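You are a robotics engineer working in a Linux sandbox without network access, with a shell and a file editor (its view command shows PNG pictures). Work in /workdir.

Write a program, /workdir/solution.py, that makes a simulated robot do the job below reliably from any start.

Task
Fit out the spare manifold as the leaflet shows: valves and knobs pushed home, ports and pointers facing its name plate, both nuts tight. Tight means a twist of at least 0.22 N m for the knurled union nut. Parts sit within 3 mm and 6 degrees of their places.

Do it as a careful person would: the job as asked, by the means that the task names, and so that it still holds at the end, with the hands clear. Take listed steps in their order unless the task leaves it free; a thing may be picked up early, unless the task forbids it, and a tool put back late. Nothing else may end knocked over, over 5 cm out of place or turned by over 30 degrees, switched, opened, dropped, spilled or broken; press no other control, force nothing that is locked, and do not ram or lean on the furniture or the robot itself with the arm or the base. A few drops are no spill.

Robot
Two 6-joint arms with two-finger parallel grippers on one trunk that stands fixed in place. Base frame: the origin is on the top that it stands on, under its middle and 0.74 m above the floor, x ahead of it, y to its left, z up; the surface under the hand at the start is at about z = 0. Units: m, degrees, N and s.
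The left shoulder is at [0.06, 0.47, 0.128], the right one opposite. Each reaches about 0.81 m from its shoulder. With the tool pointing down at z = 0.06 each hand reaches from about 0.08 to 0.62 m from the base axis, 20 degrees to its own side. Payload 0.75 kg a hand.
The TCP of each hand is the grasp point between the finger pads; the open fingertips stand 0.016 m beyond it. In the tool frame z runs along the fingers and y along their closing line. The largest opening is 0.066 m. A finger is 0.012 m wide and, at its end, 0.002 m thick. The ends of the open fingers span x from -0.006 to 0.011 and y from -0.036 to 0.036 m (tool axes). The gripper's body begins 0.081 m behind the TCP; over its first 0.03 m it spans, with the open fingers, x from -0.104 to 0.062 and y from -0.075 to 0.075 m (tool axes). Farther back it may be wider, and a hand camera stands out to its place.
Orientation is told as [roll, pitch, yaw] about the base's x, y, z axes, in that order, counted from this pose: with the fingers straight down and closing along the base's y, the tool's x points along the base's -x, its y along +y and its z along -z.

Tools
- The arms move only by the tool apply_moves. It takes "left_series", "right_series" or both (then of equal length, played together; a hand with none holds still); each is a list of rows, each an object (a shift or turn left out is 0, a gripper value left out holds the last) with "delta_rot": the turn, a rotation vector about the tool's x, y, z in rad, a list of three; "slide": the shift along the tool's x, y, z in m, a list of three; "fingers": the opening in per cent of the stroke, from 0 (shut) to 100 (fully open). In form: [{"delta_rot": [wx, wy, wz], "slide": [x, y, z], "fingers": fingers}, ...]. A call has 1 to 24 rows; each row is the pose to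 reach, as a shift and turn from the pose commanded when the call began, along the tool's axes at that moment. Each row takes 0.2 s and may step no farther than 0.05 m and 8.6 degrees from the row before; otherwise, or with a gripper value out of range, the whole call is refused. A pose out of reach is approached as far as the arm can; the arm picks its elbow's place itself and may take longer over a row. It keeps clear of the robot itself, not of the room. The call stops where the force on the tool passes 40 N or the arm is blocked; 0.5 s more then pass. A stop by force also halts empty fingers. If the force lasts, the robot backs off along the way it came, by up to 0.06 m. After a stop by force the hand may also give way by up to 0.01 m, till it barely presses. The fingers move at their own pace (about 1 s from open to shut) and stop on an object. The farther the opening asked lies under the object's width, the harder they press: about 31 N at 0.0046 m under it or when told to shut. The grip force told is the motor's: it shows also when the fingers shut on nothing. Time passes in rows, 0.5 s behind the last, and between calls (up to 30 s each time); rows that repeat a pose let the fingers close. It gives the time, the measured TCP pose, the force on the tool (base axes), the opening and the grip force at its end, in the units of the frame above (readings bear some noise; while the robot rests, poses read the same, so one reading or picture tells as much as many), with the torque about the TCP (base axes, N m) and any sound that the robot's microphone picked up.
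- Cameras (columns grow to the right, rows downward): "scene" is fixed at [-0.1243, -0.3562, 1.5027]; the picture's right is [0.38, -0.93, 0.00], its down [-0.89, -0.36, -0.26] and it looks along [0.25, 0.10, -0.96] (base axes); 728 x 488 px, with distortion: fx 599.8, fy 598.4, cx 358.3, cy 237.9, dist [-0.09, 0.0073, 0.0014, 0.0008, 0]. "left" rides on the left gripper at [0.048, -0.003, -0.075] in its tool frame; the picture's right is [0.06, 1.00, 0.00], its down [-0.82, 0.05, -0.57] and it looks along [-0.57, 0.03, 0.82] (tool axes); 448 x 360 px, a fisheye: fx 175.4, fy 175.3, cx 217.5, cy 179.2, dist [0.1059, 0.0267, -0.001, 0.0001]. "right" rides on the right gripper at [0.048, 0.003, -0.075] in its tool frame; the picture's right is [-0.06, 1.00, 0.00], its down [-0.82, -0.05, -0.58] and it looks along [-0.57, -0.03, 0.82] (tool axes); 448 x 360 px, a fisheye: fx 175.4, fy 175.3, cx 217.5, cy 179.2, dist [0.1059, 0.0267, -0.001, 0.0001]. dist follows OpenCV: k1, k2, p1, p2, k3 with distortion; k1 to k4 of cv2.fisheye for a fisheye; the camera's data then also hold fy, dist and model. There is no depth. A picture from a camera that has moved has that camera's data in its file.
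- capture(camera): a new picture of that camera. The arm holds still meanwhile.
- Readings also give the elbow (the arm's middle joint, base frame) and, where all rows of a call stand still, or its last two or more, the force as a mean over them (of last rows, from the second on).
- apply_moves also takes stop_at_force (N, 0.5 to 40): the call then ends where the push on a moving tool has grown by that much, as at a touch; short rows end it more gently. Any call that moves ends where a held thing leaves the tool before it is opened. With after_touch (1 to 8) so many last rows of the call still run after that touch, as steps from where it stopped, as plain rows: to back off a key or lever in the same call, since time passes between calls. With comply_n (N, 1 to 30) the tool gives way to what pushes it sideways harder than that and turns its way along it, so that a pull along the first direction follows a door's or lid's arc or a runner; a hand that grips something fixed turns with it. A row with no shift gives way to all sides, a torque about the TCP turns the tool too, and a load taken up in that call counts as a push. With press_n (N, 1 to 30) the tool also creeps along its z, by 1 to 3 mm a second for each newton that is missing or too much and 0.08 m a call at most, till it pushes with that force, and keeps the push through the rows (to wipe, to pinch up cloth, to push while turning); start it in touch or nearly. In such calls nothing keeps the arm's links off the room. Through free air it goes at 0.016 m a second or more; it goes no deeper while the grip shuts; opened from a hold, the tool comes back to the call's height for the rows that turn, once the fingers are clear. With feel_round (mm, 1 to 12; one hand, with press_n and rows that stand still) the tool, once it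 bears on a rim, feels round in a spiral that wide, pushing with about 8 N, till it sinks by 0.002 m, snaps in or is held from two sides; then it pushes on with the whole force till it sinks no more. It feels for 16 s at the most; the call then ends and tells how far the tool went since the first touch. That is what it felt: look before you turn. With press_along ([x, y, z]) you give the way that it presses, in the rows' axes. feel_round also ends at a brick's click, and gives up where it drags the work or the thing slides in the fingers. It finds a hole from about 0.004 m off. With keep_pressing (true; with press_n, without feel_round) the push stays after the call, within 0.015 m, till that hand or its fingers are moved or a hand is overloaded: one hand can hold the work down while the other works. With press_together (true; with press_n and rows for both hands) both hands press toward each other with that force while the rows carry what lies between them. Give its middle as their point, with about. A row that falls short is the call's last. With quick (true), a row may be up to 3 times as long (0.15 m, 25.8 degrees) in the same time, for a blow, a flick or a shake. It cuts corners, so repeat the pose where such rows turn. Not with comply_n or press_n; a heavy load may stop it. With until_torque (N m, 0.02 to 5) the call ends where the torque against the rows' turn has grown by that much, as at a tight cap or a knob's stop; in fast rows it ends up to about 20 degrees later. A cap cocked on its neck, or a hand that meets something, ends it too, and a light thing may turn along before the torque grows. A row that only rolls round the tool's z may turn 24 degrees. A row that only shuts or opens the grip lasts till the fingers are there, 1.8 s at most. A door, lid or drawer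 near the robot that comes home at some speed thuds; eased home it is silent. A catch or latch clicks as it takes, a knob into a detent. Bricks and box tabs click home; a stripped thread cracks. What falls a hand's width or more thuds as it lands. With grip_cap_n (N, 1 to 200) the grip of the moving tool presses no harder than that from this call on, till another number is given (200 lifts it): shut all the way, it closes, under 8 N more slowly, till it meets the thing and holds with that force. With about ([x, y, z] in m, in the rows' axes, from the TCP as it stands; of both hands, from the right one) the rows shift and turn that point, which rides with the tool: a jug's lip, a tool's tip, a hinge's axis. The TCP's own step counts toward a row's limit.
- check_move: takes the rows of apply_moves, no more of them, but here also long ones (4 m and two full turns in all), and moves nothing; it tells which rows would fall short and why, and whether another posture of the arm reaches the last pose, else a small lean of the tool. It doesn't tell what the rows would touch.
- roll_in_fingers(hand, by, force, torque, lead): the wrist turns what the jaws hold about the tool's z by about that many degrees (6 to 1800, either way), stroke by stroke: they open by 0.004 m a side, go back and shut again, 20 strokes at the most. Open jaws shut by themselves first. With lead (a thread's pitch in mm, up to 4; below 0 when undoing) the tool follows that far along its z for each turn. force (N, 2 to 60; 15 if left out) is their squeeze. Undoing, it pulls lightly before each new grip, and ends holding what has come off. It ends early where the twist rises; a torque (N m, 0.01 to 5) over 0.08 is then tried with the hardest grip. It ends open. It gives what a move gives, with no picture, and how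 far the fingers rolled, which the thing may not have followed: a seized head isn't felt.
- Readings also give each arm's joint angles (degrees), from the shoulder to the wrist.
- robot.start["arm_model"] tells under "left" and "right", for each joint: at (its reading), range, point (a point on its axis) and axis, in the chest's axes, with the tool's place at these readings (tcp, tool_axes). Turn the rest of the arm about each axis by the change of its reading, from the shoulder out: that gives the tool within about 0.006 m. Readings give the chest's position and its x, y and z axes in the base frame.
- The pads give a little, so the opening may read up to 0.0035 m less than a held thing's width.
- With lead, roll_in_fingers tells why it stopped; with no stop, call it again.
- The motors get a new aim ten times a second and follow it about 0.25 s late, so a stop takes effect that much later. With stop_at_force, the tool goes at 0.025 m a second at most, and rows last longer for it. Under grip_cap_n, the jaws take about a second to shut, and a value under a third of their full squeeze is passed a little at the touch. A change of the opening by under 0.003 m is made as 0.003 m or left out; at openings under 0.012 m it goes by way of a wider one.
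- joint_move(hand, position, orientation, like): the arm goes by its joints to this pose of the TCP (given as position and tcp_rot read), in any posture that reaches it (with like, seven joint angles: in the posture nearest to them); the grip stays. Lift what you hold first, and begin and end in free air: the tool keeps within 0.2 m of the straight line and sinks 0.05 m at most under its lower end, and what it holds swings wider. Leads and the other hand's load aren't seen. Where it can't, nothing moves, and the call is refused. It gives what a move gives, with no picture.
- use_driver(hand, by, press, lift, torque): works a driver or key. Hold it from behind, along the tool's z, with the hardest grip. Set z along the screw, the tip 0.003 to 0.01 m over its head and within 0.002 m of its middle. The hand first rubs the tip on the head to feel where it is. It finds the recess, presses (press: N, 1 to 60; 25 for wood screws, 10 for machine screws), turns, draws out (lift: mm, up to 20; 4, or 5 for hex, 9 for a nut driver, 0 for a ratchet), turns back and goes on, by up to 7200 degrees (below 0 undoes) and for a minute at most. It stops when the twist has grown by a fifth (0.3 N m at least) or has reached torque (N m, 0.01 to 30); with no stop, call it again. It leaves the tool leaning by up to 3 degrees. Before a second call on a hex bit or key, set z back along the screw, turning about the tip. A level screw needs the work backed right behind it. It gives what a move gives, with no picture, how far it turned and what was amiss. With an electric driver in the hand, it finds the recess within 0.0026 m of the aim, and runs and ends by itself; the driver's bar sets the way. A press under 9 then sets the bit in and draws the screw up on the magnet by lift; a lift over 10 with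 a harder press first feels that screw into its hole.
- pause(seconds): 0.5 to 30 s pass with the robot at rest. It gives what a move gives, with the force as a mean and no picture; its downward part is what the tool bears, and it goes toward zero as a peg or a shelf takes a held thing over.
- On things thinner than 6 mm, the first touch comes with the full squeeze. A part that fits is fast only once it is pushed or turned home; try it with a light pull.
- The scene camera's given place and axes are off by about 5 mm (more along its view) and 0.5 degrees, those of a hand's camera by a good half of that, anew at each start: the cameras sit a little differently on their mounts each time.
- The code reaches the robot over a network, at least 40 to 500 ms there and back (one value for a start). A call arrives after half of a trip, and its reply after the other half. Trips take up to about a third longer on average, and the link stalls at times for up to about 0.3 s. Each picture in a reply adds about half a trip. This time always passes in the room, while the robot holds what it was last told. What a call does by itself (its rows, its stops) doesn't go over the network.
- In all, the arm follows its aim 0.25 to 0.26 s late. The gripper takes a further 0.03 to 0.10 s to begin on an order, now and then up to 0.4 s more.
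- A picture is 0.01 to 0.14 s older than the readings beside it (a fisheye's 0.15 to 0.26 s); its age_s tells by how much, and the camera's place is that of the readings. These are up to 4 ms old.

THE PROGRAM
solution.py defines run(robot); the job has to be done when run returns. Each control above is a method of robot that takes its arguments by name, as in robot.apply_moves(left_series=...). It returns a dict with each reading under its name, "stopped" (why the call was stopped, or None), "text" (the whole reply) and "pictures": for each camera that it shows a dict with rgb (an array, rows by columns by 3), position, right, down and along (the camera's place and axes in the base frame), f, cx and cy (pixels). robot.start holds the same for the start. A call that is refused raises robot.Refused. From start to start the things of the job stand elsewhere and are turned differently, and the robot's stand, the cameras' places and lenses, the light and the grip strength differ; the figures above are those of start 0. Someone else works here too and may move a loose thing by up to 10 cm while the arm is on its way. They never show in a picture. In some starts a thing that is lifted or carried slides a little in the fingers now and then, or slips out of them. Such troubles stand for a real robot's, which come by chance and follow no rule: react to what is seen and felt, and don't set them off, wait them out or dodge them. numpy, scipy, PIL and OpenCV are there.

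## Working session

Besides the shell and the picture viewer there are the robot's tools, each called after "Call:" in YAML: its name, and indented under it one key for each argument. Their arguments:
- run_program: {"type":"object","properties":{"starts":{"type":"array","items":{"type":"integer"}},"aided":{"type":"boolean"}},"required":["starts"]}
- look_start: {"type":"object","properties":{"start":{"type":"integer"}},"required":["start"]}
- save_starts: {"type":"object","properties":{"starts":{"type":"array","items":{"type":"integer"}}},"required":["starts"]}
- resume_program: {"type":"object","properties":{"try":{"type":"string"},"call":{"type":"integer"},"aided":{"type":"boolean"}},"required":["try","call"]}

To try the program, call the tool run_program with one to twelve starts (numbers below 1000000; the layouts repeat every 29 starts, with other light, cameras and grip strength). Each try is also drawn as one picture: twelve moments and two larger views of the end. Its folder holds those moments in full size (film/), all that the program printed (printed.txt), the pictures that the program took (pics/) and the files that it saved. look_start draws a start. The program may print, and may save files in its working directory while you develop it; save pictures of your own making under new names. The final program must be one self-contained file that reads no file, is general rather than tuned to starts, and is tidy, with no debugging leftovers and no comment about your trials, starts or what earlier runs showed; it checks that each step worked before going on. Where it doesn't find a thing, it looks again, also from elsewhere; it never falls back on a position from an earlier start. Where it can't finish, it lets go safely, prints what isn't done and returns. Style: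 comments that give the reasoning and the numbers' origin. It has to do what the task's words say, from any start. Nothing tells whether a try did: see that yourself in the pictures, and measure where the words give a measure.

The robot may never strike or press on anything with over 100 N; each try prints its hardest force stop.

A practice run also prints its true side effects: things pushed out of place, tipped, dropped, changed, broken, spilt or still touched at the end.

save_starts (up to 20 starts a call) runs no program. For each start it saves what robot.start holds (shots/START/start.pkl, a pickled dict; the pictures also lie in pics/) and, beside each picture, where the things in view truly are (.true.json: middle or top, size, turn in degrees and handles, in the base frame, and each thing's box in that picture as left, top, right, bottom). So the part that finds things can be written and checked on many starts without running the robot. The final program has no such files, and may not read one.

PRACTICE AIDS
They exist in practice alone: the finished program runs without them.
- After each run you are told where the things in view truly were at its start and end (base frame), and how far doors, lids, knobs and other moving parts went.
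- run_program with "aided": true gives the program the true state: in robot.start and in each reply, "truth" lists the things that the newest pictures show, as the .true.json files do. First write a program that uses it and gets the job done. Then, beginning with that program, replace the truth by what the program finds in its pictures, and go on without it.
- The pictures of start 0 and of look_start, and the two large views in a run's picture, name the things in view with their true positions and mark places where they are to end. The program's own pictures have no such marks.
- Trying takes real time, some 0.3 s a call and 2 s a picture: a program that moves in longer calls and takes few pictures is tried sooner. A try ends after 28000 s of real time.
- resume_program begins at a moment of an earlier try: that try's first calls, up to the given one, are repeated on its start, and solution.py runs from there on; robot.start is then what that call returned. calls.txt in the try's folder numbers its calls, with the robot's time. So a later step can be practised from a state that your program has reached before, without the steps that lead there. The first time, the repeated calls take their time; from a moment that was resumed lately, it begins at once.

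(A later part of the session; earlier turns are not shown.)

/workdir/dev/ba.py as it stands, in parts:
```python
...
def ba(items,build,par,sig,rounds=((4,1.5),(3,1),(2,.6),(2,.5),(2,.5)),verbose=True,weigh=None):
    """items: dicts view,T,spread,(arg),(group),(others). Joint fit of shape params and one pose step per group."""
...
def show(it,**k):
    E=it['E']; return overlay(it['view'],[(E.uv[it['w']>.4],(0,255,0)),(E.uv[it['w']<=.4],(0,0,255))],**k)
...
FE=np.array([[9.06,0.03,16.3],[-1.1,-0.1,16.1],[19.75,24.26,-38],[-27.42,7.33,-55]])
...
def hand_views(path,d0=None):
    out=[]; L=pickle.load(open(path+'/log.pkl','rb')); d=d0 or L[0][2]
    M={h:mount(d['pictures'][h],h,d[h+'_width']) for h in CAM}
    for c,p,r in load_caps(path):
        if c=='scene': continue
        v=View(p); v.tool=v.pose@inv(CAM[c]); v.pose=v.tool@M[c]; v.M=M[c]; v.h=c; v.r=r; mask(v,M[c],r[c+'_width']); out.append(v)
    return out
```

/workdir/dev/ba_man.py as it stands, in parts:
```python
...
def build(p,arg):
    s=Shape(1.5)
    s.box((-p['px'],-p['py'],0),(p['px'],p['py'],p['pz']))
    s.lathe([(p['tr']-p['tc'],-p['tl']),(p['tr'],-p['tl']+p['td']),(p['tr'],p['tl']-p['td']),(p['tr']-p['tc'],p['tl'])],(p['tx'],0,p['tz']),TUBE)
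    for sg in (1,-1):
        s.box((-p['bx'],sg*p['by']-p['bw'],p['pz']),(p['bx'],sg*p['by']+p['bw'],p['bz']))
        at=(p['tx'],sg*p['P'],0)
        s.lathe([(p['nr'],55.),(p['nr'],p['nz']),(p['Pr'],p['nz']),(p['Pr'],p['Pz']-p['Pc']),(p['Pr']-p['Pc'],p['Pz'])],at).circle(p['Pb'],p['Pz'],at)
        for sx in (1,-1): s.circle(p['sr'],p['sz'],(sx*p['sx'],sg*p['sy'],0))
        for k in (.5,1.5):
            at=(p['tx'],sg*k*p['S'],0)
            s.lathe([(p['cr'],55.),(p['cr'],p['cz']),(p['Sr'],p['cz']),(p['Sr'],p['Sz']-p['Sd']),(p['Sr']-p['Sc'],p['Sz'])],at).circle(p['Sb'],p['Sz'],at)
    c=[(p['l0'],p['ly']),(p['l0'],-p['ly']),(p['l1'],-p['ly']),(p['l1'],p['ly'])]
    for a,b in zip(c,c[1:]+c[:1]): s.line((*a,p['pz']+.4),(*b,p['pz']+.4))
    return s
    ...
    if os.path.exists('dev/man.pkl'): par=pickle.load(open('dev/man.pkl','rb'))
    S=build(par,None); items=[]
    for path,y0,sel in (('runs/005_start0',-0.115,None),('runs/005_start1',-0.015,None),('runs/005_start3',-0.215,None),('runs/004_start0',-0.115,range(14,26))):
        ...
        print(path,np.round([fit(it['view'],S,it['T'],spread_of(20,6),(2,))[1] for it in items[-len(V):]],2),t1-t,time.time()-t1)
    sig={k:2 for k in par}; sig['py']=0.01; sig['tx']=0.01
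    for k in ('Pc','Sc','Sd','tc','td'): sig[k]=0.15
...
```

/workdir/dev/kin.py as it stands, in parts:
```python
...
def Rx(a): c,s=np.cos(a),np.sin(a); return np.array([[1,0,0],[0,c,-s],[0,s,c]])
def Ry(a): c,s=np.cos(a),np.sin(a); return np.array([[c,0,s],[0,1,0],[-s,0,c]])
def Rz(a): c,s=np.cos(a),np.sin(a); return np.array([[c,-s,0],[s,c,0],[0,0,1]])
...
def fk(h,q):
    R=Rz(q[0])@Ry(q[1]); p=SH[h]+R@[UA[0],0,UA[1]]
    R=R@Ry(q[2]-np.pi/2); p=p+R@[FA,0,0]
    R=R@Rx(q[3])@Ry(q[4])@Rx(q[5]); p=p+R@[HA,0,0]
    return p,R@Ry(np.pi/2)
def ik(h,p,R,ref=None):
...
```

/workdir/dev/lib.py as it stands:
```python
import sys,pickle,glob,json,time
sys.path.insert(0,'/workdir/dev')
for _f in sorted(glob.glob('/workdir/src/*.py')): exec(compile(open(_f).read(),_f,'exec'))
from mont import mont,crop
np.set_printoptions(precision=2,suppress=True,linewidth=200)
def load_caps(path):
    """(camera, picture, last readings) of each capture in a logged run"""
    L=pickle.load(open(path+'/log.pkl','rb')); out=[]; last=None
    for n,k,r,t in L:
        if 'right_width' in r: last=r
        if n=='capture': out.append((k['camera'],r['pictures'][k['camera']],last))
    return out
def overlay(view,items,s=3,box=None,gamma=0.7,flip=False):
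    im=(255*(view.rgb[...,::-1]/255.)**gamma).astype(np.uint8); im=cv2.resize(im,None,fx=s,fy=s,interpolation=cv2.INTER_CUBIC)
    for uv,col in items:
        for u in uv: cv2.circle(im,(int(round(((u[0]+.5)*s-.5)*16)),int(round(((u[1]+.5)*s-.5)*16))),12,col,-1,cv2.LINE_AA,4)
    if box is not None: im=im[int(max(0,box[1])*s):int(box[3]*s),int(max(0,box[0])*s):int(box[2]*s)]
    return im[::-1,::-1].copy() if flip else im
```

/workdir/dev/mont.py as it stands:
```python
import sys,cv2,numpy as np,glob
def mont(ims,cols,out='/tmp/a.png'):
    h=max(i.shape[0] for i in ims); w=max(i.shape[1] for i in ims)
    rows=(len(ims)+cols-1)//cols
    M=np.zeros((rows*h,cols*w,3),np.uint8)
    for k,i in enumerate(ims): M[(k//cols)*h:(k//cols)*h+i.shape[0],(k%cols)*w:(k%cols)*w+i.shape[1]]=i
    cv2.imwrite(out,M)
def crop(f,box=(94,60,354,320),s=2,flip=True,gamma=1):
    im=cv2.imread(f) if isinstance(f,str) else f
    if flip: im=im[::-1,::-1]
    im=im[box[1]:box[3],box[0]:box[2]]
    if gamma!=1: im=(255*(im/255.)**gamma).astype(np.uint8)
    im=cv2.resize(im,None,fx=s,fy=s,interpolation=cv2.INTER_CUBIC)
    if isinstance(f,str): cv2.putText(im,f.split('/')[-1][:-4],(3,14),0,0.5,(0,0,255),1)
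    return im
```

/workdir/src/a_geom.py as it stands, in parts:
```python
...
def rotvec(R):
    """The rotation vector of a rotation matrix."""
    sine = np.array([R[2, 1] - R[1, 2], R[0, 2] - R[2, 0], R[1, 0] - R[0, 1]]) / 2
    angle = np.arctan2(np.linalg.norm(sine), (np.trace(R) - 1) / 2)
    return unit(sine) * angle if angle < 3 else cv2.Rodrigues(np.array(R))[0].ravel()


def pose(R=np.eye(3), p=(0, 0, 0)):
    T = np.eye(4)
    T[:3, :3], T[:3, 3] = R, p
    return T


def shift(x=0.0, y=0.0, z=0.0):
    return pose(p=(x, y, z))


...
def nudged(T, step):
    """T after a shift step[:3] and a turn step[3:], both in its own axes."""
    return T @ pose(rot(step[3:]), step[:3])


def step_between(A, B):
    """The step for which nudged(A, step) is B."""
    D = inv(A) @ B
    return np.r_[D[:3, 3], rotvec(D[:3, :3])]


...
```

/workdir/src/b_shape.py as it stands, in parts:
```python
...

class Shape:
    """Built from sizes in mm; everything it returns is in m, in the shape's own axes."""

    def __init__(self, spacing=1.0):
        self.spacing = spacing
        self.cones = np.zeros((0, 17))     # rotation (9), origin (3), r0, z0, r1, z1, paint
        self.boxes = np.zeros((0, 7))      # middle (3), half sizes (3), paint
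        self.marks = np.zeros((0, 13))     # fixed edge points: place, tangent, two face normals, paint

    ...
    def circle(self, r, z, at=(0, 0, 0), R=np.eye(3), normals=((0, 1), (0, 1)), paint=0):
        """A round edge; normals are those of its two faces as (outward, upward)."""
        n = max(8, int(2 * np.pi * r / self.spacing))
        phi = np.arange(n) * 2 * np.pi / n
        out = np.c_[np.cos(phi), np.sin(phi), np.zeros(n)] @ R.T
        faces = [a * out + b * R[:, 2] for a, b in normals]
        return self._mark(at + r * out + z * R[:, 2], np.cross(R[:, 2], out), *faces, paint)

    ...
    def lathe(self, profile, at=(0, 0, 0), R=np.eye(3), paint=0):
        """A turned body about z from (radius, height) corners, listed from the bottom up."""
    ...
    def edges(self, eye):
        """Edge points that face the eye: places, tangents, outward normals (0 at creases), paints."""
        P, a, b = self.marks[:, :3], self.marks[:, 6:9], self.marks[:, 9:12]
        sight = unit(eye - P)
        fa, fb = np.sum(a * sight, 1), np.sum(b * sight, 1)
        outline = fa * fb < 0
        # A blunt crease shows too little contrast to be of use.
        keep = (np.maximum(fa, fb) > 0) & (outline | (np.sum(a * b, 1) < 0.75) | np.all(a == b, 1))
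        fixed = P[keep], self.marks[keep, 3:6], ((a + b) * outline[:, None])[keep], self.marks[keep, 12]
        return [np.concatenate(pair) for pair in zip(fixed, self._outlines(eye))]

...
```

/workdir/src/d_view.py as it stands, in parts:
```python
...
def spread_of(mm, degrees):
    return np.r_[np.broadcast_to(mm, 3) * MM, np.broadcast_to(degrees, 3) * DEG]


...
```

View /tmp/a.png

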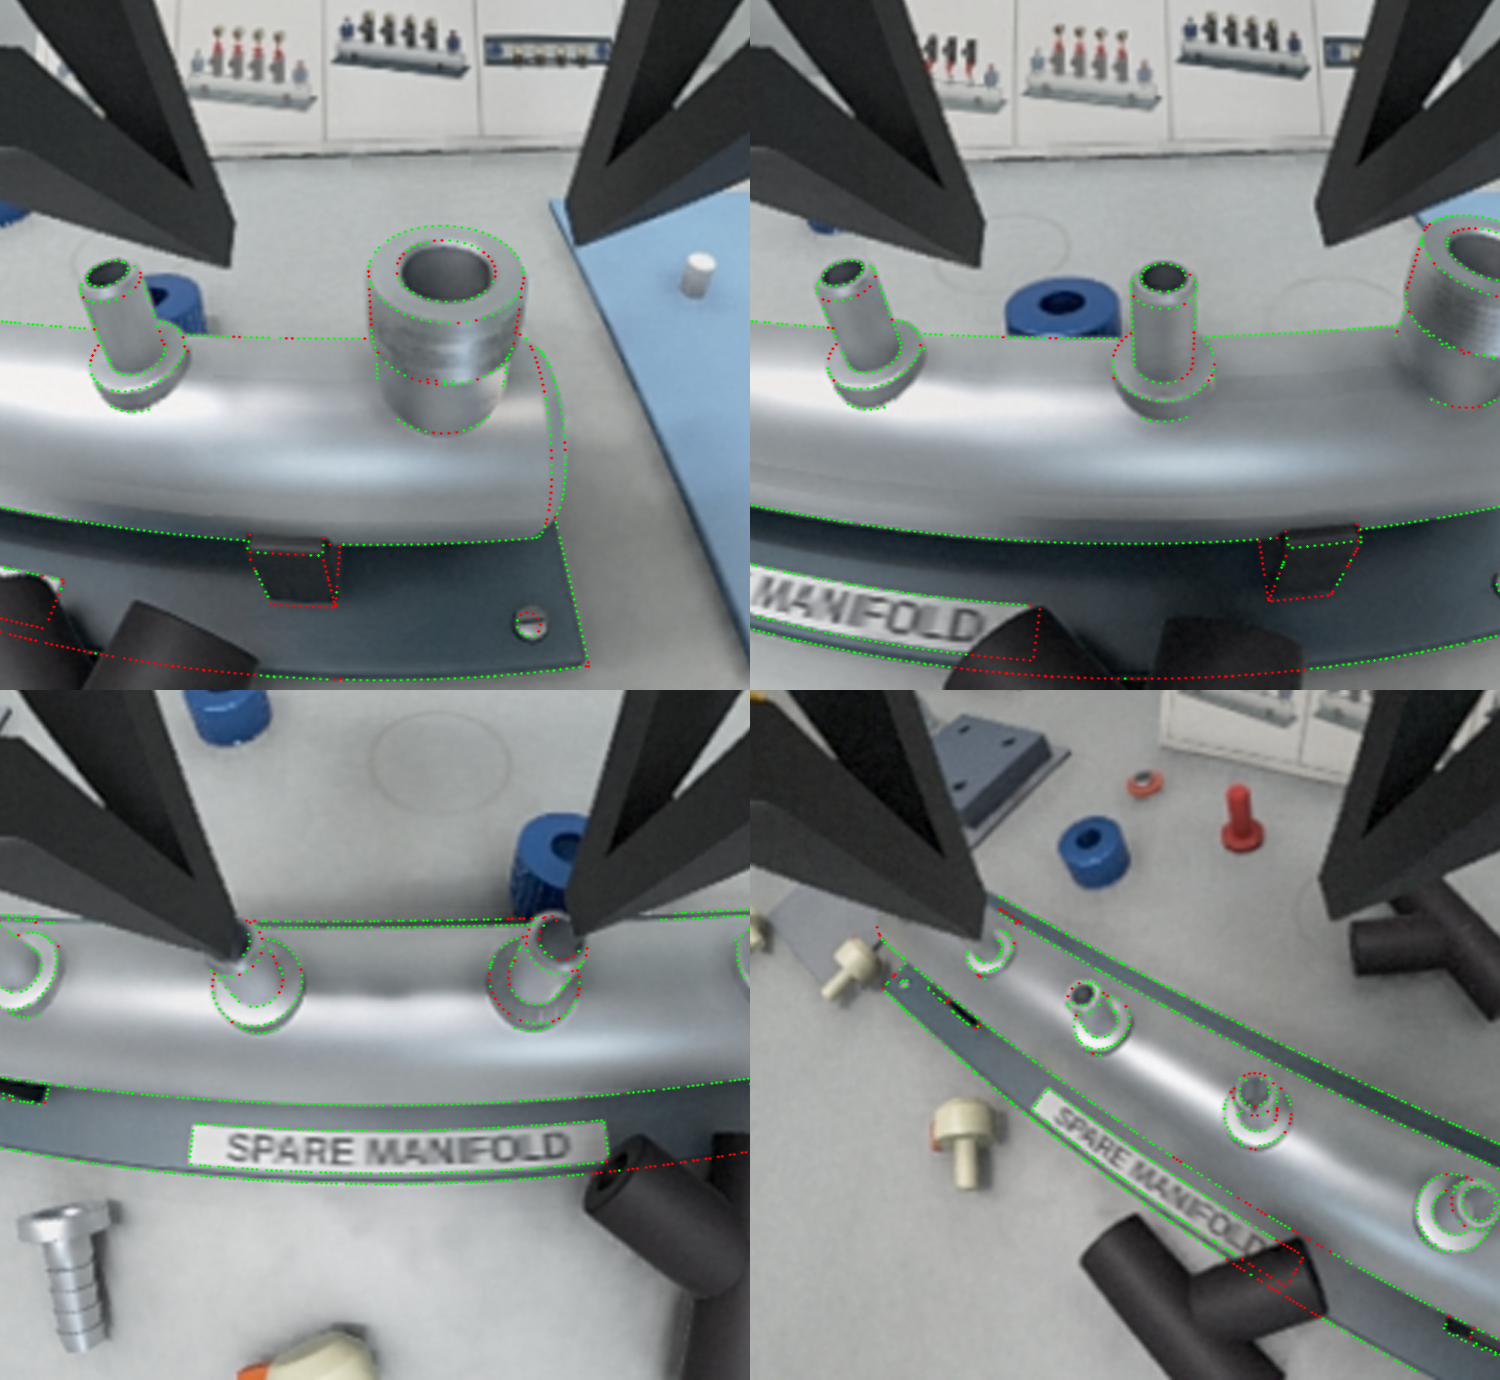

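```bash
cd /workdir; python3 - <<'E'
import re
s=open('src/b_shape.py').read()
s=s.replace('''    def __init__(self, spacing=1.0):
        self.spacing = spacing
''','''    def __init__(self, spacing=1.0):
        self.spacing = spacing
''')
s=s.replace('''        # A blunt crease shows too little contrast to be of use.
        keep = (np.maximum(fa, fb) > 0) & (outline | (np.sum(a * b, 1) < 0.75) | np.all(a == b, 1))
''','''        # A blunt crease, or one on a dark thing, shows too little contrast to be of use.
        crisp = (np.sum(a * b, 1) < 0.65) & (self.marks[:, 12] != DARK)
        keep = (np.maximum(fa, fb) > 0) & (outline | crisp | np.all(a == b, 1))
''')
s=s.replace('class Shape:','STEEL, DARK, RED, BLUE, CREAM = range(5)   # paints\n\n\nclass Shape:').replace('paint=0','paint=STEEL')
open('src/b_shape.py','w').write(s)
s=open('dev/ba_man.py').read()
s=s.replace("(p['px'],p['py'],p['pz']))","(p['px'],p['py'],p['pz']),DARK)").replace("p['bz']))","p['bz']),DARK)").replace("55.)","50.)")
s=s.replace("    S=build(par,None)","    if par['pz']<3:\n        for k in ('pz','tz','bz','nz','Pz','sz','cz','Sz'): par[k]+=4.5\n    par['S']=64.\n    S=build(par,None)").replace("sig['py']=0.01","sig['S']=0.002")
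s=s.replace("(p['Pr'],p['Pz']-p['Pc']),(p['Pr']-p['Pc'],p['Pz'])","(p['Pr'],p['Pz'])")
open('dev/ba_man.py','w').write(s)
E
export OMP_NUM_THREADS=1; python3 dev/ba_man.py | tail -1;  python3 dev/ba_man.py | tail -1
cat > dev/kerr.py <<'E'
from lib import *
import kin
D=pickle.load(open('dev/poses.pkl','rb'))
for path in sorted({d['path'] for d in D}):
  for h in ('right','left'):
    X=[d for d in D if d['path']==path and d['h']==h]
    if not X: continue
    Q=np.array([kin.ik(h,d['tool'][:3,3],d['tool'][:3,:3]) for d in X]); Qt=[kin.ik(h,d['true'][:3,3],d['true'][:3,:3]) for d in X]
    dq=np.array([(a-b) if a is not None else b*np.nan for a,b in zip(Qt,Q)])/DEG
    print(path,h,'mean',np.nanmean(dq,0),'sd',np.nanstd(dq,0))
    if path.endswith('5_start0'):
        for d,q,e in zip(X,Q,dq): print('   ',np.round(q/DEG).astype(int),e,(d['true'][:3,3]-d['tool'][:3,3])*1e3,rotvec(d['true'][:3,:3]@d['tool'][:3,:3].T)/DEG)
E
python3 dev/kerr.py
```

```text
px=44.21(0.03) py=195.08(0.09) pz=4.78(0.19) tr=24.03(0.02) tc=3.91(0.08) td=4.60(0.10) tl=187.37(0.08) tx=-0.00(0.01) tz=37.27(0.17) bx=27.86(0.04) by=129.14(0.08) bw=7.99(0.08) bz=35.28(0.25) P=162.14(0.05) nr=13.77(0.04) nz=74.17(0.20) Pr=14.11(0.02) Pz=89.56(0.19) Pc=0.01(0.15) Pb=9.07(0.02) sr=2.82(0.05) sz=4.98(0.22) sx=33.92(0.08) sy=183.10(0.11) S=64.00(0.00) cr=10.62(0.02) cz=65.21(0.19) Sr=6.20(0.02) Sz=87.62(0.20) Sd=2.30(0.08) Sc=1.98(0.10) Sb=4.02(0.03) l0=-41.37(0.03) l1=-28.64(0.03) ly=65.29(0.08) | share 0.72 rms 0.31
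px=44.22(0.03) py=195.10(0.09) pz=4.64(0.19) tr=24.03(0.02) tc=4.04(0.07) td=4.97(0.10) tl=187.46(0.08) tx=-0.01(0.01) tz=37.16(0.17) bx=27.86(0.04) by=129.15(0.09) bw=7.99(0.08) bz=35.12(0.25) P=162.14(0.05) nr=13.74(0.04) nz=74.00(0.20) Pr=14.11(0.02) Pz=89.43(0.19) Pc=0.01(0.15) Pb=9.07(0.02) sr=2.82(0.05) sz=4.83(0.22) sx=33.91(0.08) sy=183.10(0.11) S=64.00(0.00) cr=10.62(0.02) cz=65.09(0.19) Sr=6.20(0.02) Sz=87.56(0.20) Sd=2.67(0.09) Sc=2.14(0.03) Sb=4.16(0.09) l0=-41.36(0.03) l1=-28.64(0.03) ly=65.30(0.08) | share 0.72 rms 0.30
runs/004_start0 right mean [-1.1   0.71 -1.19  2.07 -0.16 -5.  ] sd [0.3  0.35 0.48 0.34 0.45 0.56]
runs/005_start0 right mean [-1.13  0.91 -1.41  2.22 -0.11 -5.03] sd [0.36 0.48 1.08 0.37 0.69 0.61]
    [ 67 -24 132 -28  58  33] [-2.17  0.78 -0.72  2.85 -1.25 -6.28] [ 3.47  2.8  -2.06] [-0.79  1.44  3.04]
    [ 47 -11 113   6  65 -36] [-1.07  0.65 -0.51  2.22 -0.64 -5.15] [3.61 4.39 0.49] [ 1.5  -0.03  3.35]
    [59 18 77  8 72 19] [-1.12  0.14 -0.49  2.13 -0.46 -5.05] [4.64 2.2  3.3 ] [ 1.86 -0.01  3.45]
    [ 36  -4  99   8  89 -44] [-1.01  0.97 -0.86  2.31 -0.44 -4.87] [4.33 5.79 0.03] [2.7  0.59 3.54]
    [ 64  14  77   2  73 -13] [-1.29  0.54 -1.    2.4  -0.08 -5.29] [4.8  2.78 2.13] [1.12 0.42 3.74]
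    [41  8 89 12 90 -7] [-0.98  0.85 -1.2   2.08 -0.11 -4.71] [4.94 5.05 1.78] [2.98 0.52 3.3 ]
    [ 53  30  62  11 100 -49] [-1.19  0.84 -1.5   2.49  0.15 -4.77] [4.67 3.98 1.98] [3.26 1.8  3.37]
    [ 71  38  38 -13 108   3] [-1.02  2.16 -4.43  1.77  1.66 -5.5 ] [4.76 4.48 1.26] [0.31 2.19 4.49]
    [ 54 -19 126  -4  50 -15] [-1.66  0.94 -0.9   3.05 -0.43 -6.18] [4.56 3.91 0.71] [0.43 0.26 3.14]
    [ 41  18  77   9 106  55] [-0.75  0.68 -1.33  1.72 -0.34 -4.81] [4.95 5.26 1.33] [3.75 0.87 3.46]
    [38  2 96 18 83 23] [-0.96  0.77 -0.91  2.02 -0.34 -4.61] [5.41 4.66 2.03] [ 2.74 -0.34  3.03]
    [40  1 94 12 87 25] [-1.03  0.75 -0.88  2.14 -0.4  -4.78] [4.67 4.93 1.35] [2.78 0.26 3.35]
    [ 48  34  50  18 108  56] [-0.85  1.74 -3.36  1.96  1.04 -4.  ] [6.22 4.89 3.35] [3.24 0.77 3.42]
    [ 35  19  75  17 105  58] [-0.74  0.97 -1.59  1.87  0.05 -4.39] [5.52 4.96 1.93] [3.75 0.33 3.1 ]
runs/005_start0 left mean [ 1.69 -0.53  0.76 -1.05  0.4   0.16] sd [0.32 0.64 1.14 0.43 0.76 0.49]
    [-47  19  78 -27  81  63] [ 1.66  0.1  -0.26 -0.92  1.43 -0.22] [6.55 7.87 2.  ] [0.17 1.56 1.33]
    [-70  41  34  13 114 -10] [ 1.32 -2.06  3.65 -0.87 -1.43 -0.56] [6.48 8.83 0.12] [-0.17  0.66  1.35]
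    [-49 -11 117 -10  55  23] [ 2.33 -0.28  0.24 -1.63  0.88  1.11] [5.2 8.4 0.1] [-0.35  1.36  1.57]
    [-65 -10 111  12  57   9] [ 2.41 -0.69  0.48 -2.03  0.51  1.26] [ 6.43  9.74 -0.31] [-0.22  1.57  1.74]
    [-58   6  90  -2  74  39] [ 1.81 -0.33  0.32 -1.12  0.67  0.24] [6.   8.22 0.32] [-0.03  1.26  1.67]
    [-53  34  49 -15 103 -23] [ 1.55 -0.24  0.41 -0.86  0.61 -0.05] [7.14 8.14 1.03] [0.11 1.13 1.34]
    [-73  10  93  19  60 -17] [ 1.78 -0.64  0.68 -1.55  0.18  0.3 ] [ 7.67  8.76 -0.6 ] [-0.15  1.42  1.91]
    [-47  33  54 -18 109 -42] [ 1.4   0.19 -0.35 -0.44  0.98 -0.03] [6.92 7.49 1.3 ] [0.29 0.83 1.1 ]
    [-56  19  78 -16  71  51] [ 1.72 -0.14  0.17 -1.29  1.01  0.14] [7.05 7.99 0.75] [0.05 1.6  1.44]
    [-57  38  45  -7 110 -53] [ 1.4  -0.64  1.04 -0.5   0.08  0.15] [6.73 8.19 1.07] [0.09 0.7  1.18]
    [-68  14  87  16  83 -90] [ 1.86 -0.29  0.3  -1.14  0.42  0.45] [ 6.91  8.1  -0.29] [0.04 1.24 1.74]
    [-73  41  31  15 111 -56] [ 1.43 -1.74  2.96 -0.99 -0.93 -0.37] [7.68 8.53 0.55] [-0.04  0.89  1.28]
    [-49  25  67 -15  98  11] [ 1.57  0.17 -0.37 -0.73  1.17 -0.2 ] [6.64 7.53 1.73] [0.25 1.18 1.47]
    [-61  37  42  -2 107 -53] [ 1.43 -0.83  1.32 -0.71 -0.01  0.  ] [6.74 8.42 1.09] [0.07 0.85 1.3 ]
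runs/005_start1 right mean [-0.32  1.93 -2.68 -0.42  1.52  1.13] sd [0.37 0.52 1.29 0.36 0.86 0.61]
runs/005_start1 left mean [ 0.94 -2.1   3.5  -2.4  -3.74 -1.25] sd [0.23 0.59 1.42 0.3  0.86 0.42]
runs/005_start3 right mean [-1.12  1.03 -1.45  2.46  0.26 -3.37] sd [0.31 0.24 0.65 0.37 0.45 0.53]
runs/005_start3 left mean [ 2.84 -0.81  0.97 -3.    1.31  6.56] sd [0.56 1.15 2.2  0.65 1.59 1.1 ]
```

```bash
cd /workdir; export OMP_NUM_THREADS=1; cat > dev/kerr2.py <<'E'
from lib import *
import kin
from scipy.optimize import least_squares
D=pickle.load(open('dev/poses.pkl','rb'))
def grav(q):
    s=0.0596*np.cos(q[1])+0.3*np.sin(q[1]); pit=q[1]+q[2]-np.pi/2; f=0.3*np.cos(pit)
    p,R=kin.fk('left',q); z=R[:,2]; A=kin.Rz(q[0]); hz=(A.T@z)[0]
    ax=A@kin.Ry(pit)@kin.Rx(q[3])@EY; fx=A@kin.Ry(pit)@EX
    return np.array([0,(s*1.7+f*1.2+hz*0.08)/0.6,(f*1.2+hz*0.08)/0.36,np.cross(z,-EZ)@fx,np.cross(z,-EZ)@ax,0])
def model(h,q,x):
    p,R=kin.fk(h,q+x[:6]*DEG+x[9:15]*DEG*grav(q)); return shift(*x[6:9]*MM)@nudged(pose(R,p),x[15:21]*spread_of(1,1))
for name,free in (('joints+base',range(9)),('+grav',range(15)),('joints+base+tool',list(range(9))+list(range(15,21))),('all',range(21)),('tool+base',list(range(6,9))+list(range(15,21)))):
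  print(name)
  for path in sorted({d['path'] for d in D})[1:]:
   for h in ('right','left'):
    X=[d for d in D if d['path'][-6:]==path[-6:] and d['h']==h]; free=list(free)
    Q=[kin.ik(h,d['tool'][:3,3],d['tool'][:3,:3]) for d in X]
    def res(y):
        x=np.zeros(21); x[free]=y
        return np.array([step_between(model(h,q,x),d['true'])/spread_of(1,1) for q,d in zip(Q,X)])
    r=least_squares(lambda y:np.r_[(res(y)/[.5,.5,.5,.15,.15,.15]).ravel(),y/3],np.zeros(len(free)))
    print('  ',path[-1],h[0],np.round(r.x,1),'res',res(r.x).std(0))
E
python3 dev/kerr2.py
```

```text
joints+base
   0 r [-0.6 -0.5  0.6  2.  -0.7 -4.5  6.4  3.1  0.4] res [0.73 0.53 1.09 0.19 0.25 0.1 ]
   0 l [ 0.4 -0.   0.1 -0.9  0.4 -1.1  7.4  6.5  1. ] res [0.5  0.36 0.32 0.12 0.15 0.09]
   1 r [ 0.3  0.1 -0.  -0.5  0.7  1.7  8.6  3.6  0.5] res [0.49 0.42 0.66 0.18 0.1  0.08]
   1 l [ 0.9 -0.   0.6 -2.4 -3.  -1.4 -3.8  7.2  1.9] res [0.35 0.62 0.38 0.21 0.18 0.14]
   3 r [-0.7 -0.   0.   2.4 -0.2 -3.   5.1  1.9  0.2] res [0.36 0.34 0.49 0.17 0.15 0.06]
   3 l [ 1.3 -0.4 -0.  -2.9  1.7  4.9  8.7  7.8 -1.3] res [1.31 2.13 1.42 0.61 0.45 0.29]
+grav
   0 r [-0.6 -0.2  0.5  2.  -0.7 -4.5  6.   2.9  0.6  0.  -0.2 -0.   0.2  0.   0. ] res [0.8  0.48 1.07 0.19 0.22 0.1 ]
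   0 l [ 0.4 -0.2  0.  -0.9  0.6 -1.2  7.5  6.4  0.3 -0.   0.1  0.   0.2  0.4  0. ] res [0.46 0.32 0.31 0.13 0.13 0.1 ]
   1 r [ 0.3  0.3  0.9 -0.5  0.7  1.7  8.4  3.5  0.7 -0.  -0.2 -1.   0.1  0.3  0. ] res [0.5  0.4  0.57 0.19 0.1  0.08]
   1 l [ 0.9 -0.   0.7 -2.4 -2.9 -1.4 -3.7  7.2  1.6  0.  -0.  -0.1  0.2  0.2  0. ] res [0.36 0.58 0.38 0.21 0.16 0.14]
   3 r [-0.7  0.  -1.5  2.4 -0.1 -3.   4.7  1.8  0.   0.   0.   1.4  0.  -0.   0. ] res [0.41 0.35 0.34 0.18 0.13 0.06]
   3 l [ 1.3 -0.1 -2.  -2.9  1.6  5.   8.   8.6 -0.4  0.  -0.   1.8 -0.2 -0.2  0. ] res [1.34 2.14 1.4  0.6  0.46 0.29]
joints+base+tool
   0 r [-0.6 -0.4  0.6  2.  -0.7 -2.3  6.6  3.   1.3  0.   0.3  0.3 -0.  -0.1 -2.3] res [0.69 0.57 1.11 0.16 0.25 0.1 ]
   0 l [ 0.4 -0.   0.1 -0.9  0.5 -0.6  7.2  6.4  0.3  0.  -0.3 -0.4  0.1 -0.  -0.6] res [0.46 0.31 0.34 0.11 0.16 0.1 ]
   1 r [ 0.3  0.1 -0.1 -0.6  1.   0.9  8.2  4.4 -1.5 -0.1 -0.2 -1.5 -0.1 -0.2  0.9] res [0.45 0.39 0.66 0.14 0.1  0.07]
   1 l [ 0.9  0.   0.5 -2.5 -2.9 -0.7 -3.3  7.3  1.6  0.2 -0.2 -0.5 -0.1 -0.2 -0.7] res [0.35 0.59 0.3  0.2  0.19 0.12]
   3 r [-0.8  0.1 -0.   2.3 -0.  -1.5  5.   2.2  0.4  0.1  0.5 -0.1 -0.1 -0.2 -1.5] res [0.3  0.37 0.41 0.16 0.14 0.06]
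   3 l [ 1.5 -0.4 -0.1 -2.7  2.   2.6  6.3  4.7 -4.9  0.   1.5 -3.5  0.3 -0.3  2.6] res [1.24 1.99 1.3  0.59 0.43 0.3 ]
all
   0 r [-0.7  0.1  0.5  2.1 -0.7 -2.3  6.   2.5  3.5 -0.  -0.3 -0.   0.5  0.2 -0.   0.1  0.4  1.6 -0.1 -0.2 -2.3] res [0.7  0.52 1.11 0.16 0.19 0.09]
   0 l [ 0.4 -0.1  0.1 -0.9  0.6 -0.6  7.4  6.2  1.   0.   0.1 -0.1  0.3  0.4  0.   0.  -0.2  0.5  0.  -0.1 -0.6] res [0.46 0.3  0.33 0.11 0.13 0.1 ]
   1 r [ 0.3  0.4  1.4 -0.6  0.9  0.8  7.9  4.3 -1.6 -0.  -0.2 -1.6 -0.1  0.1 -0.   0.1 -0.2 -2.1 -0.1 -0.2  0.8] res [0.47 0.39 0.53 0.13 0.07 0.09]
   1 l [ 0.9  0.2  0.5 -2.6 -2.9 -0.7 -3.3  7.8  3.4  0.  -0.1 -0.1  0.4  0.5 -0.   0.1 -0.2  0.8 -0.2 -0.2 -0.7] res [0.36 0.58 0.27 0.22 0.11 0.11]
   3 r [-0.8  0.2 -1.3  2.3 -0.1 -1.5  4.6  1.9  1.2 -0.  -0.   1.2  0.  -0.  -0.  -0.1  0.5  0.6 -0.1 -0.2 -1.5] res [0.34 0.37 0.31 0.15 0.13 0.06]
   3 l [ 1.5 -0.7 -0.  -2.6  2.   2.6  6.2  4.2 -7.5 -0.   0.1  0.  -0.7 -0.7 -0.   0.1  1.5 -5.3  0.4 -0.2  2.6] res [1.24 1.99 1.29 0.55 0.43 0.31]
tool+base
   0 r [ 5.4  4.3 -0.3  1.1  0.1 -1.3 -1.5  0.3 -3.5] res [1.18 1.36 1.86 0.58 1.23 0.59]
   0 l [ 7.1  8.5  1.1  0.2 -0.5  0.5  0.5  0.5 -1.6] res [0.69 0.53 0.6  0.52 0.53 0.36]
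   1 r [ 6.7  2.4 -0.2  0.2 -0.1  0.   0.4  0.5  1.4] res [0.53 0.51 0.68 0.58 0.4  0.19]
   1 l [-0.4 -0.4 -5.6 -0.2  0.4 -5.5  1.8 -1.4 -2.4] res [1.03 1.15 2.37 1.58 1.85 0.91]
   3 r [ 4.7  4.2  0.1  0.9  1.2 -1.  -1.9 -0.  -2.1] res [1.19 0.7  1.25 0.32 1.31 0.71]
   3 l [ 6.9 12.4  2.2  0.6  0.7 -0.4  1.9  1.1  3.7] res [2.28 2.34 2.76 1.36 1.73 1.07]
```

```bash
cd /workdir; export OMP_NUM_THREADS=1
cat > dev/ba_part.py <<'E'
from ba import *
import kin
X={'right':[-0.6,-0.5,0.6,2.,-0.7,-4.5,1.4,-1,0.4],'left':[0.4,0,0.1,-0.9,0.4,-1.1,2.4,2.5,1]}
V=hand_views('runs/004_start0')
for v in V:
    q=kin.ik(v.h,v.tool[:3,3],v.tool[:3,:3]); x=np.array(X[v.h]); p,R=kin.fk(v.h,q+x[:6]*DEG); v.pose=pose(R,p+x[6:]*MM)@v.M
VR=[v for v in V if v.h=='right']; VL=[v for v in V if v.h=='left']
def ring(p,a):
    s=Shape(.7).lathe([(p['sr']-p['c'],-6),(p['sr'],-6+p['c']),(p['sr'],6-p['c']),(p['sr']-p['c'],6)]).circle(p['b'],6)
    a=np.linspace(-1,1,7)*1.35
    return s.lathe([(13-p['m']+p['m']*np.cos(t),p['mz']*np.sin(t)) for t in a],paint=RED)
def plug(p,a): return Shape(.7).lathe([(13.5,0),(13.5,p['f']),(p['r'],p['f']),(p['r'],p['h']-p['c']),(p['r']-p['c'],p['h'])],paint=RED)
def nip(p,a):
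    pr=[(13.5,0),(13.5,p['f']),(p['r'],p['f'])]
    for k in range(3): z=p['z0']+k*p['dz']; pr+=[(p['r'] if k==0 else p['r2'],z),(p['R'],z)]
    return Shape(.7).lathe(pr+[(p['r3'],p['h'])])
def nut(p,a): return Shape(.7).lathe([(p['R'],0),(p['R'],p['h']-p['d']),(p['R']-p['c'],p['h'])],paint=BLUE).circle(p['b'],p['h'],paint=BLUE)
def valve(p,a):
    return Shape(1).lathe([(p['r'],0),(p['r'],78)],paint=DARK).lathe([(p['pr'],0),(p['pr'],p['L'])],(0,0,p['z0']),rot(EY*p['a']*DEG),paint=DARK)
def knob(p,a):
    s=Shape(.7).lathe([(p['sr']-p['sc'],-p['sl']),(p['sr'],-p['sl']+p['sc']),(p['sr'],0),(p['R'],0),(p['R'],p['h1']),(p['R2'],p['h'])],paint=CREAM)
    return s.box((10,-p['t'],p['p0']),(p['px'],p['t'],p['p1']),RED)
def lying(c,head,roll,tilt,off):
    R=rot(EZ*head*DEG)@rot(EY*tilt*DEG)@rot(EZ*roll*DEG); return pose(R,np.array(c)-R@np.array(off)*MM)
def best(cands,S,vs):
    sc=[np.mean([fit(v,S,T,spread_of(4,8),(8,4,2))[1] for v in vs[:2]]) for T in cands]; return cands[int(np.argmax(sc))]
jobs=[('ring',ring,dict(sr=8.3,c=.7,b=6.,m=3.,mz=2.5),[(VL[10:15],[shift(.174,.233,.006)])]),
('plug',plug,dict(f=6.,r=7.,h=40.,c=1.),[(VL[5:10]+VL[0:2],[shift(.085,.103,0)])]),
('nip',nip,dict(f=6.,r=6.5,r2=6.2,R=7.2,z0=16.,dz=8.,r3=6.,h=40.),[(VL[15:20],[lying((.201,-.023,.01),a,0,101,(0,0,20)) for a in range(0,360,10)])]),
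('nut',nut,dict(R=20.,h=25.,d=2.,c=2.,b=8.),[(VL[22:25]+[VR[0]],[shift(.44,-.037,0)])]),
('valve',valve,dict(r=15.,pr=14.,L=53.,z0=33.,a=60.),[(VR[6:14],[lying((.362,-.586,.015),a,r,90,(19,0,39)) for a in range(0,360,10) for r in (90,-90)])]),
('knob',knob,dict(sr=5.,sc=1.,sl=19.,R=14.5,h1=14.,R2=11.,h=20.,t=2.5,p0=2.,p1=17.,px=25.5),[(vs,[lying(c,a,r,90,(5.5,0,0)) for a in range(0,360,15) for r in (62,-62)]) for vs,c in ((VL[0:5]+[VL[9]],(.124,.162,.012)),(VL[25:30]+[VL[16]],(.172,-.099,.012)))])]
ims=[]
for name,build,par,sets in jobs:
    par={k:v+0.0137 for k,v in par.items()}
    S=build(par,None); items=[]
    for vs,c in sets:
        T=best(c,S,vs)
        for v in vs: items.append(dict(view=v,T=fit(v,S,T,spread_of(4,4),(10,6,3))[0],T0=T,spread=spread_of(3,4)))
    sig={k:1.5 for k in par}
    for k in {'nut':['R'],'knob':['R']}.get(name,[]): sig[k]=.1
    for k in ('c','sc'):
        if k in sig: sig[k]=.3
    print(name); par=ba(items,build,par,sig,rounds=((4,1.5),(3,1),(3,1),(2,.6),(2,.5),(2,.5)))
    print('   ',np.array([it['T'][:3,3] for it in items]).T*1e3,np.array([it['T'][2,:3] for it in items]).mean(0))
    for it in items[:2]+items[-1:]:
        u=it['E'].uv.mean(0); r=45 if name=='valve' else 32; ims.append(cv2.resize(show(it,s=5,box=(u[0]-r,u[1]-r,u[0]+r,u[1]+r),flip=True),(300,300)))
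mont(ims[:15]+[],5); mont(ims[15:],3,'/tmp/b.png'); mont([cv2.resize(i,(250,250),interpolation=cv2.INTER_AREA) for i in ims],6)
E
python3 dev/ba_part.py
```

```text
Traceback (most recent call last):
  File "/workdir/dev/ba_part.py", line 6, in <module>
    q=kin.ik(v.h,v.tool[:3,3],v.tool[:3,:3]); x=np.array(X[v.h]); p,R=kin.fk(v.h,q+x[:6]*DEG); v.pose=pose(R,p+x[6:]*MM)@v.M
                                                                                 ~^~~~~~~~~~
TypeError: unsupported operand type(s) for +: 'NoneType' and 'float'
```

View /tmp/a.png

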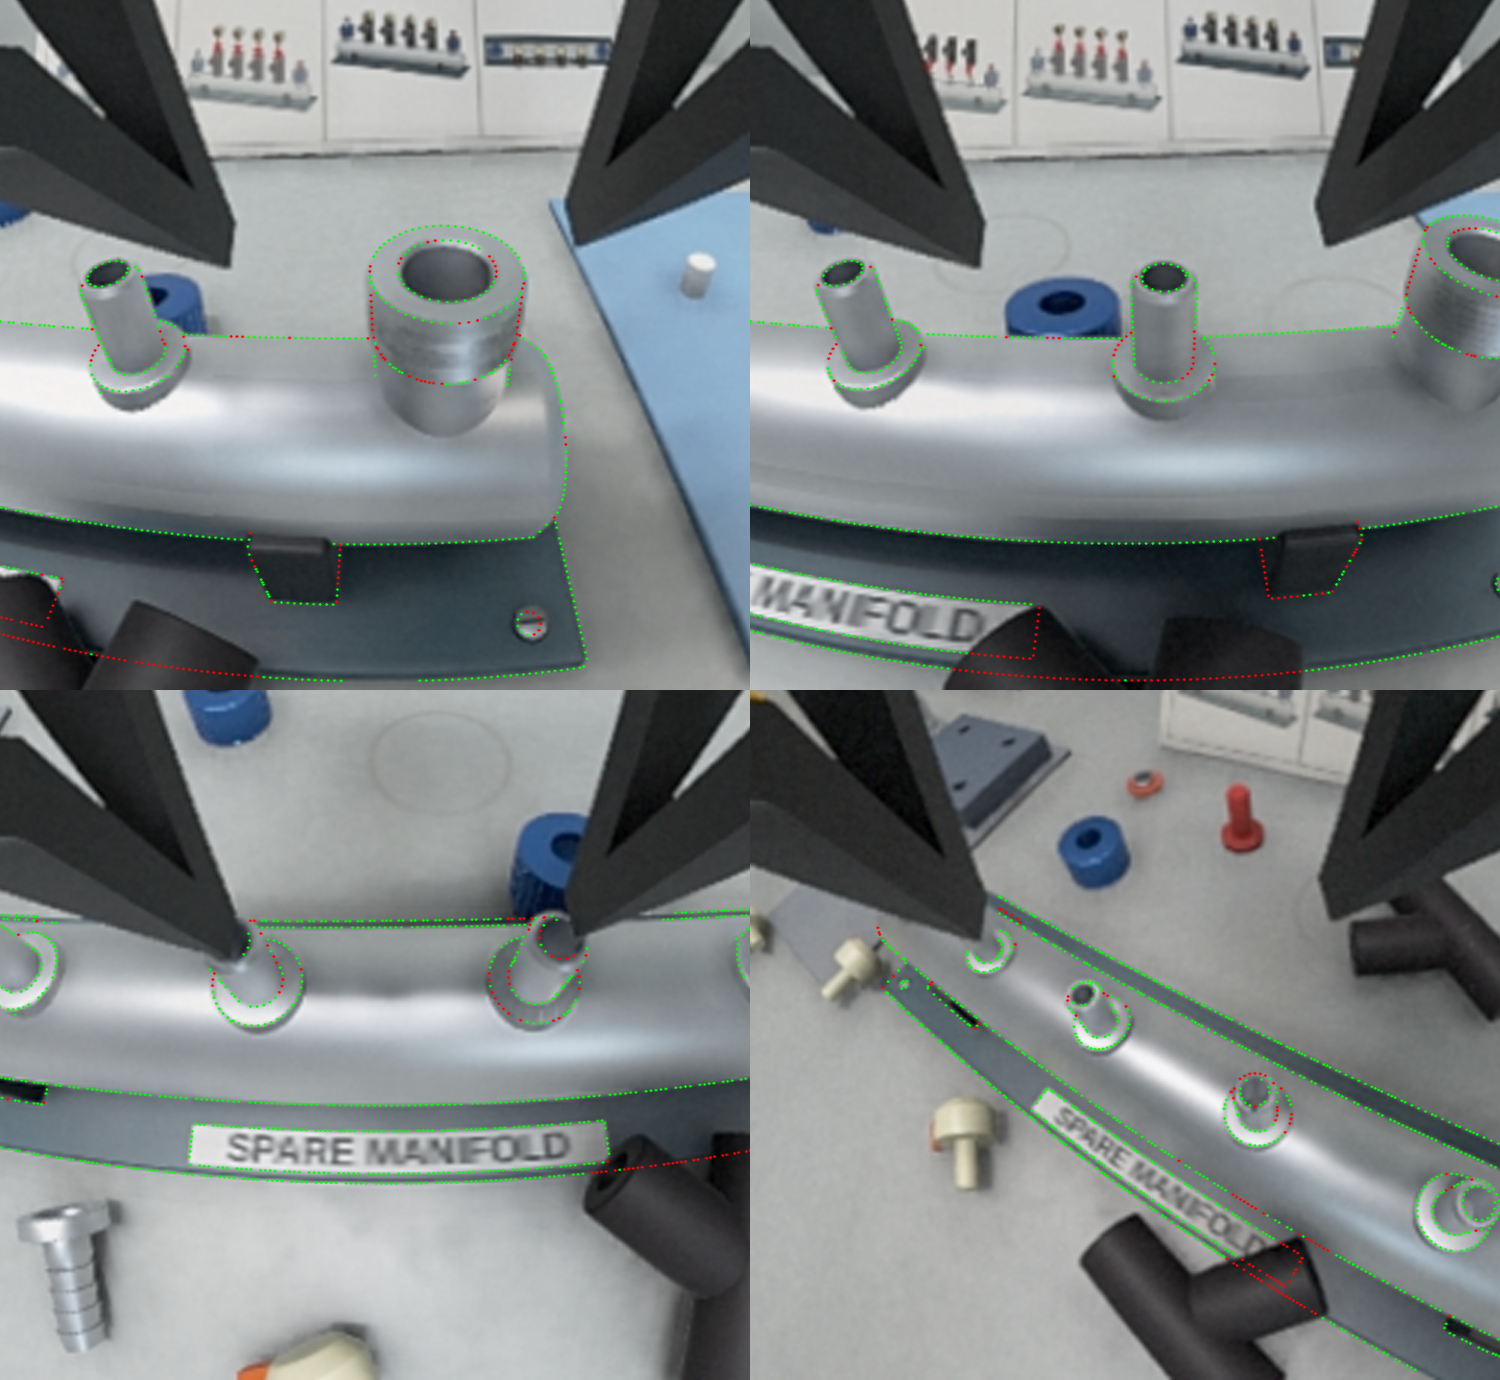

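```bash
cd /workdir; export OMP_NUM_THREADS=1; sed -i 's/q=kin.ik(v.h,v.tool\[:3,3\],v.tool\[:3,:3\]); x=/q=kin.ik(v.h,v.tool[:3,3],v.tool[:3,:3]); q=kin.qread(v.r,v.h) if q is None else q; x=/' dev/ba_part.py; python3 dev/ba_part.py && echo ok
```

```text
ring
sr=7.76(0.09) c=0.68(0.24) b=5.66(0.08) m=2.93(1.17) mz=3.28(0.77) | share 0.84 rms 0.21
    [[174.28 175.93 173.42 174.97 173.92]
 [234.62 235.04 233.03 233.41 233.84]
 [  1.01   3.71   3.68   5.12   2.99]] [-0.01  0.    1.  ]
plug
f=5.09(0.27) r=6.67(0.07) h=38.99(0.57) c=1.11(0.29) | share 0.78 rms 0.28
    [[ 84.79  85.73  84.48  84.7   85.06  84.43  87.78]
 [105.1  102.57 103.43 103.33 105.61 103.79 103.49]
 [ -5.46  -0.44  -3.15  -0.15  -5.54  -6.    -0.84]] [-0. -0.  1.]
nip
f=5.85(0.15) r=6.81(0.15) r2=5.81(0.24) R=6.69(0.21) z0=15.03(0.27) dz=8.20(0.23) r3=5.43(0.44) h=39.92(0.47) | share 0.44 rms 0.41
    [[217.79 222.1  220.15 220.8  221.31]
 [-13.35 -18.84 -17.31 -16.71 -17.88]
 [ 13.22  13.62  12.78   9.65  12.97]] [-0.98  0.   -0.19]
nut
R=20.00(0.10) h=24.16(0.63) d=0.42(0.28) c=2.01(0.30) b=8.23(0.16) | share 0.64 rms 0.14
    [[442.52 441.2  439.56 440.  ]
 [-35.94 -36.24 -34.28 -37.  ]
 [  1.4   -0.25  -3.44   0.  ]] [-0.01  0.01  1.  ]Traceback (most recent call last):
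  File "/workdir/dev/ba_part.py", line 47, in <module>
    u=it['E'].uv.mean(0); r=45 if name=='valve' else 32; ims.append(cv2.resize(show(it,s=5,box=(u[0]-r,u[1]-r,u[0]+r,u[1]+r),flip=True),(300,300)))
      ~~^^^^^
KeyError: 'E'
```

```bash
cd /workdir; export OMP_NUM_THREADS=1; sed -i 's/VL\[22:25\]+\[VR\[0\]\]/VL[22:25]/' dev/ba_part.py; python3 dev/ba_part.py | tail -10
```

```text
valve
r=14.84(0.05) pr=13.85(0.06) L=51.86(0.15) z0=38.20(0.18) a=63.23(0.26) | share 0.85 rms 0.19
    [[ 403.64  402.69  403.85  402.94  403.8   403.7   405.04  403.8 ]
 [-568.82 -568.6  -569.08 -568.   -568.35 -568.75 -569.41 -568.15]
 [  10.06   10.7    12.63   11.27   14.7     8.87   15.11   10.21]] [-0.02  1.   -0.01]
knob
sr=4.75(0.06) sc=1.02(0.24) sl=20.62(0.20) R=14.39(0.07) h1=12.64(0.27) R2=9.80(0.28) h=17.69(0.17) t=2.49(0.36) p0=1.48(0.18) p1=16.74(0.17) px=25.77(0.24) | share 0.69 rms 0.29
    [[ 124.12  126.59  124.38  125.62  124.3   124.29  170.16  176.09  174.2   175.64  175.86  176.99]
 [ 168.68  169.24  166.95  167.57  168.41  168.43 -102.61 -104.61 -101.26 -100.28 -101.15 -102.19]
 [  11.29   14.2    13.57   14.74   10.06    9.51   12.31   11.77   14.57   11.73   14.29   14.74]] [-0.47  0.88 -0.01]
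```

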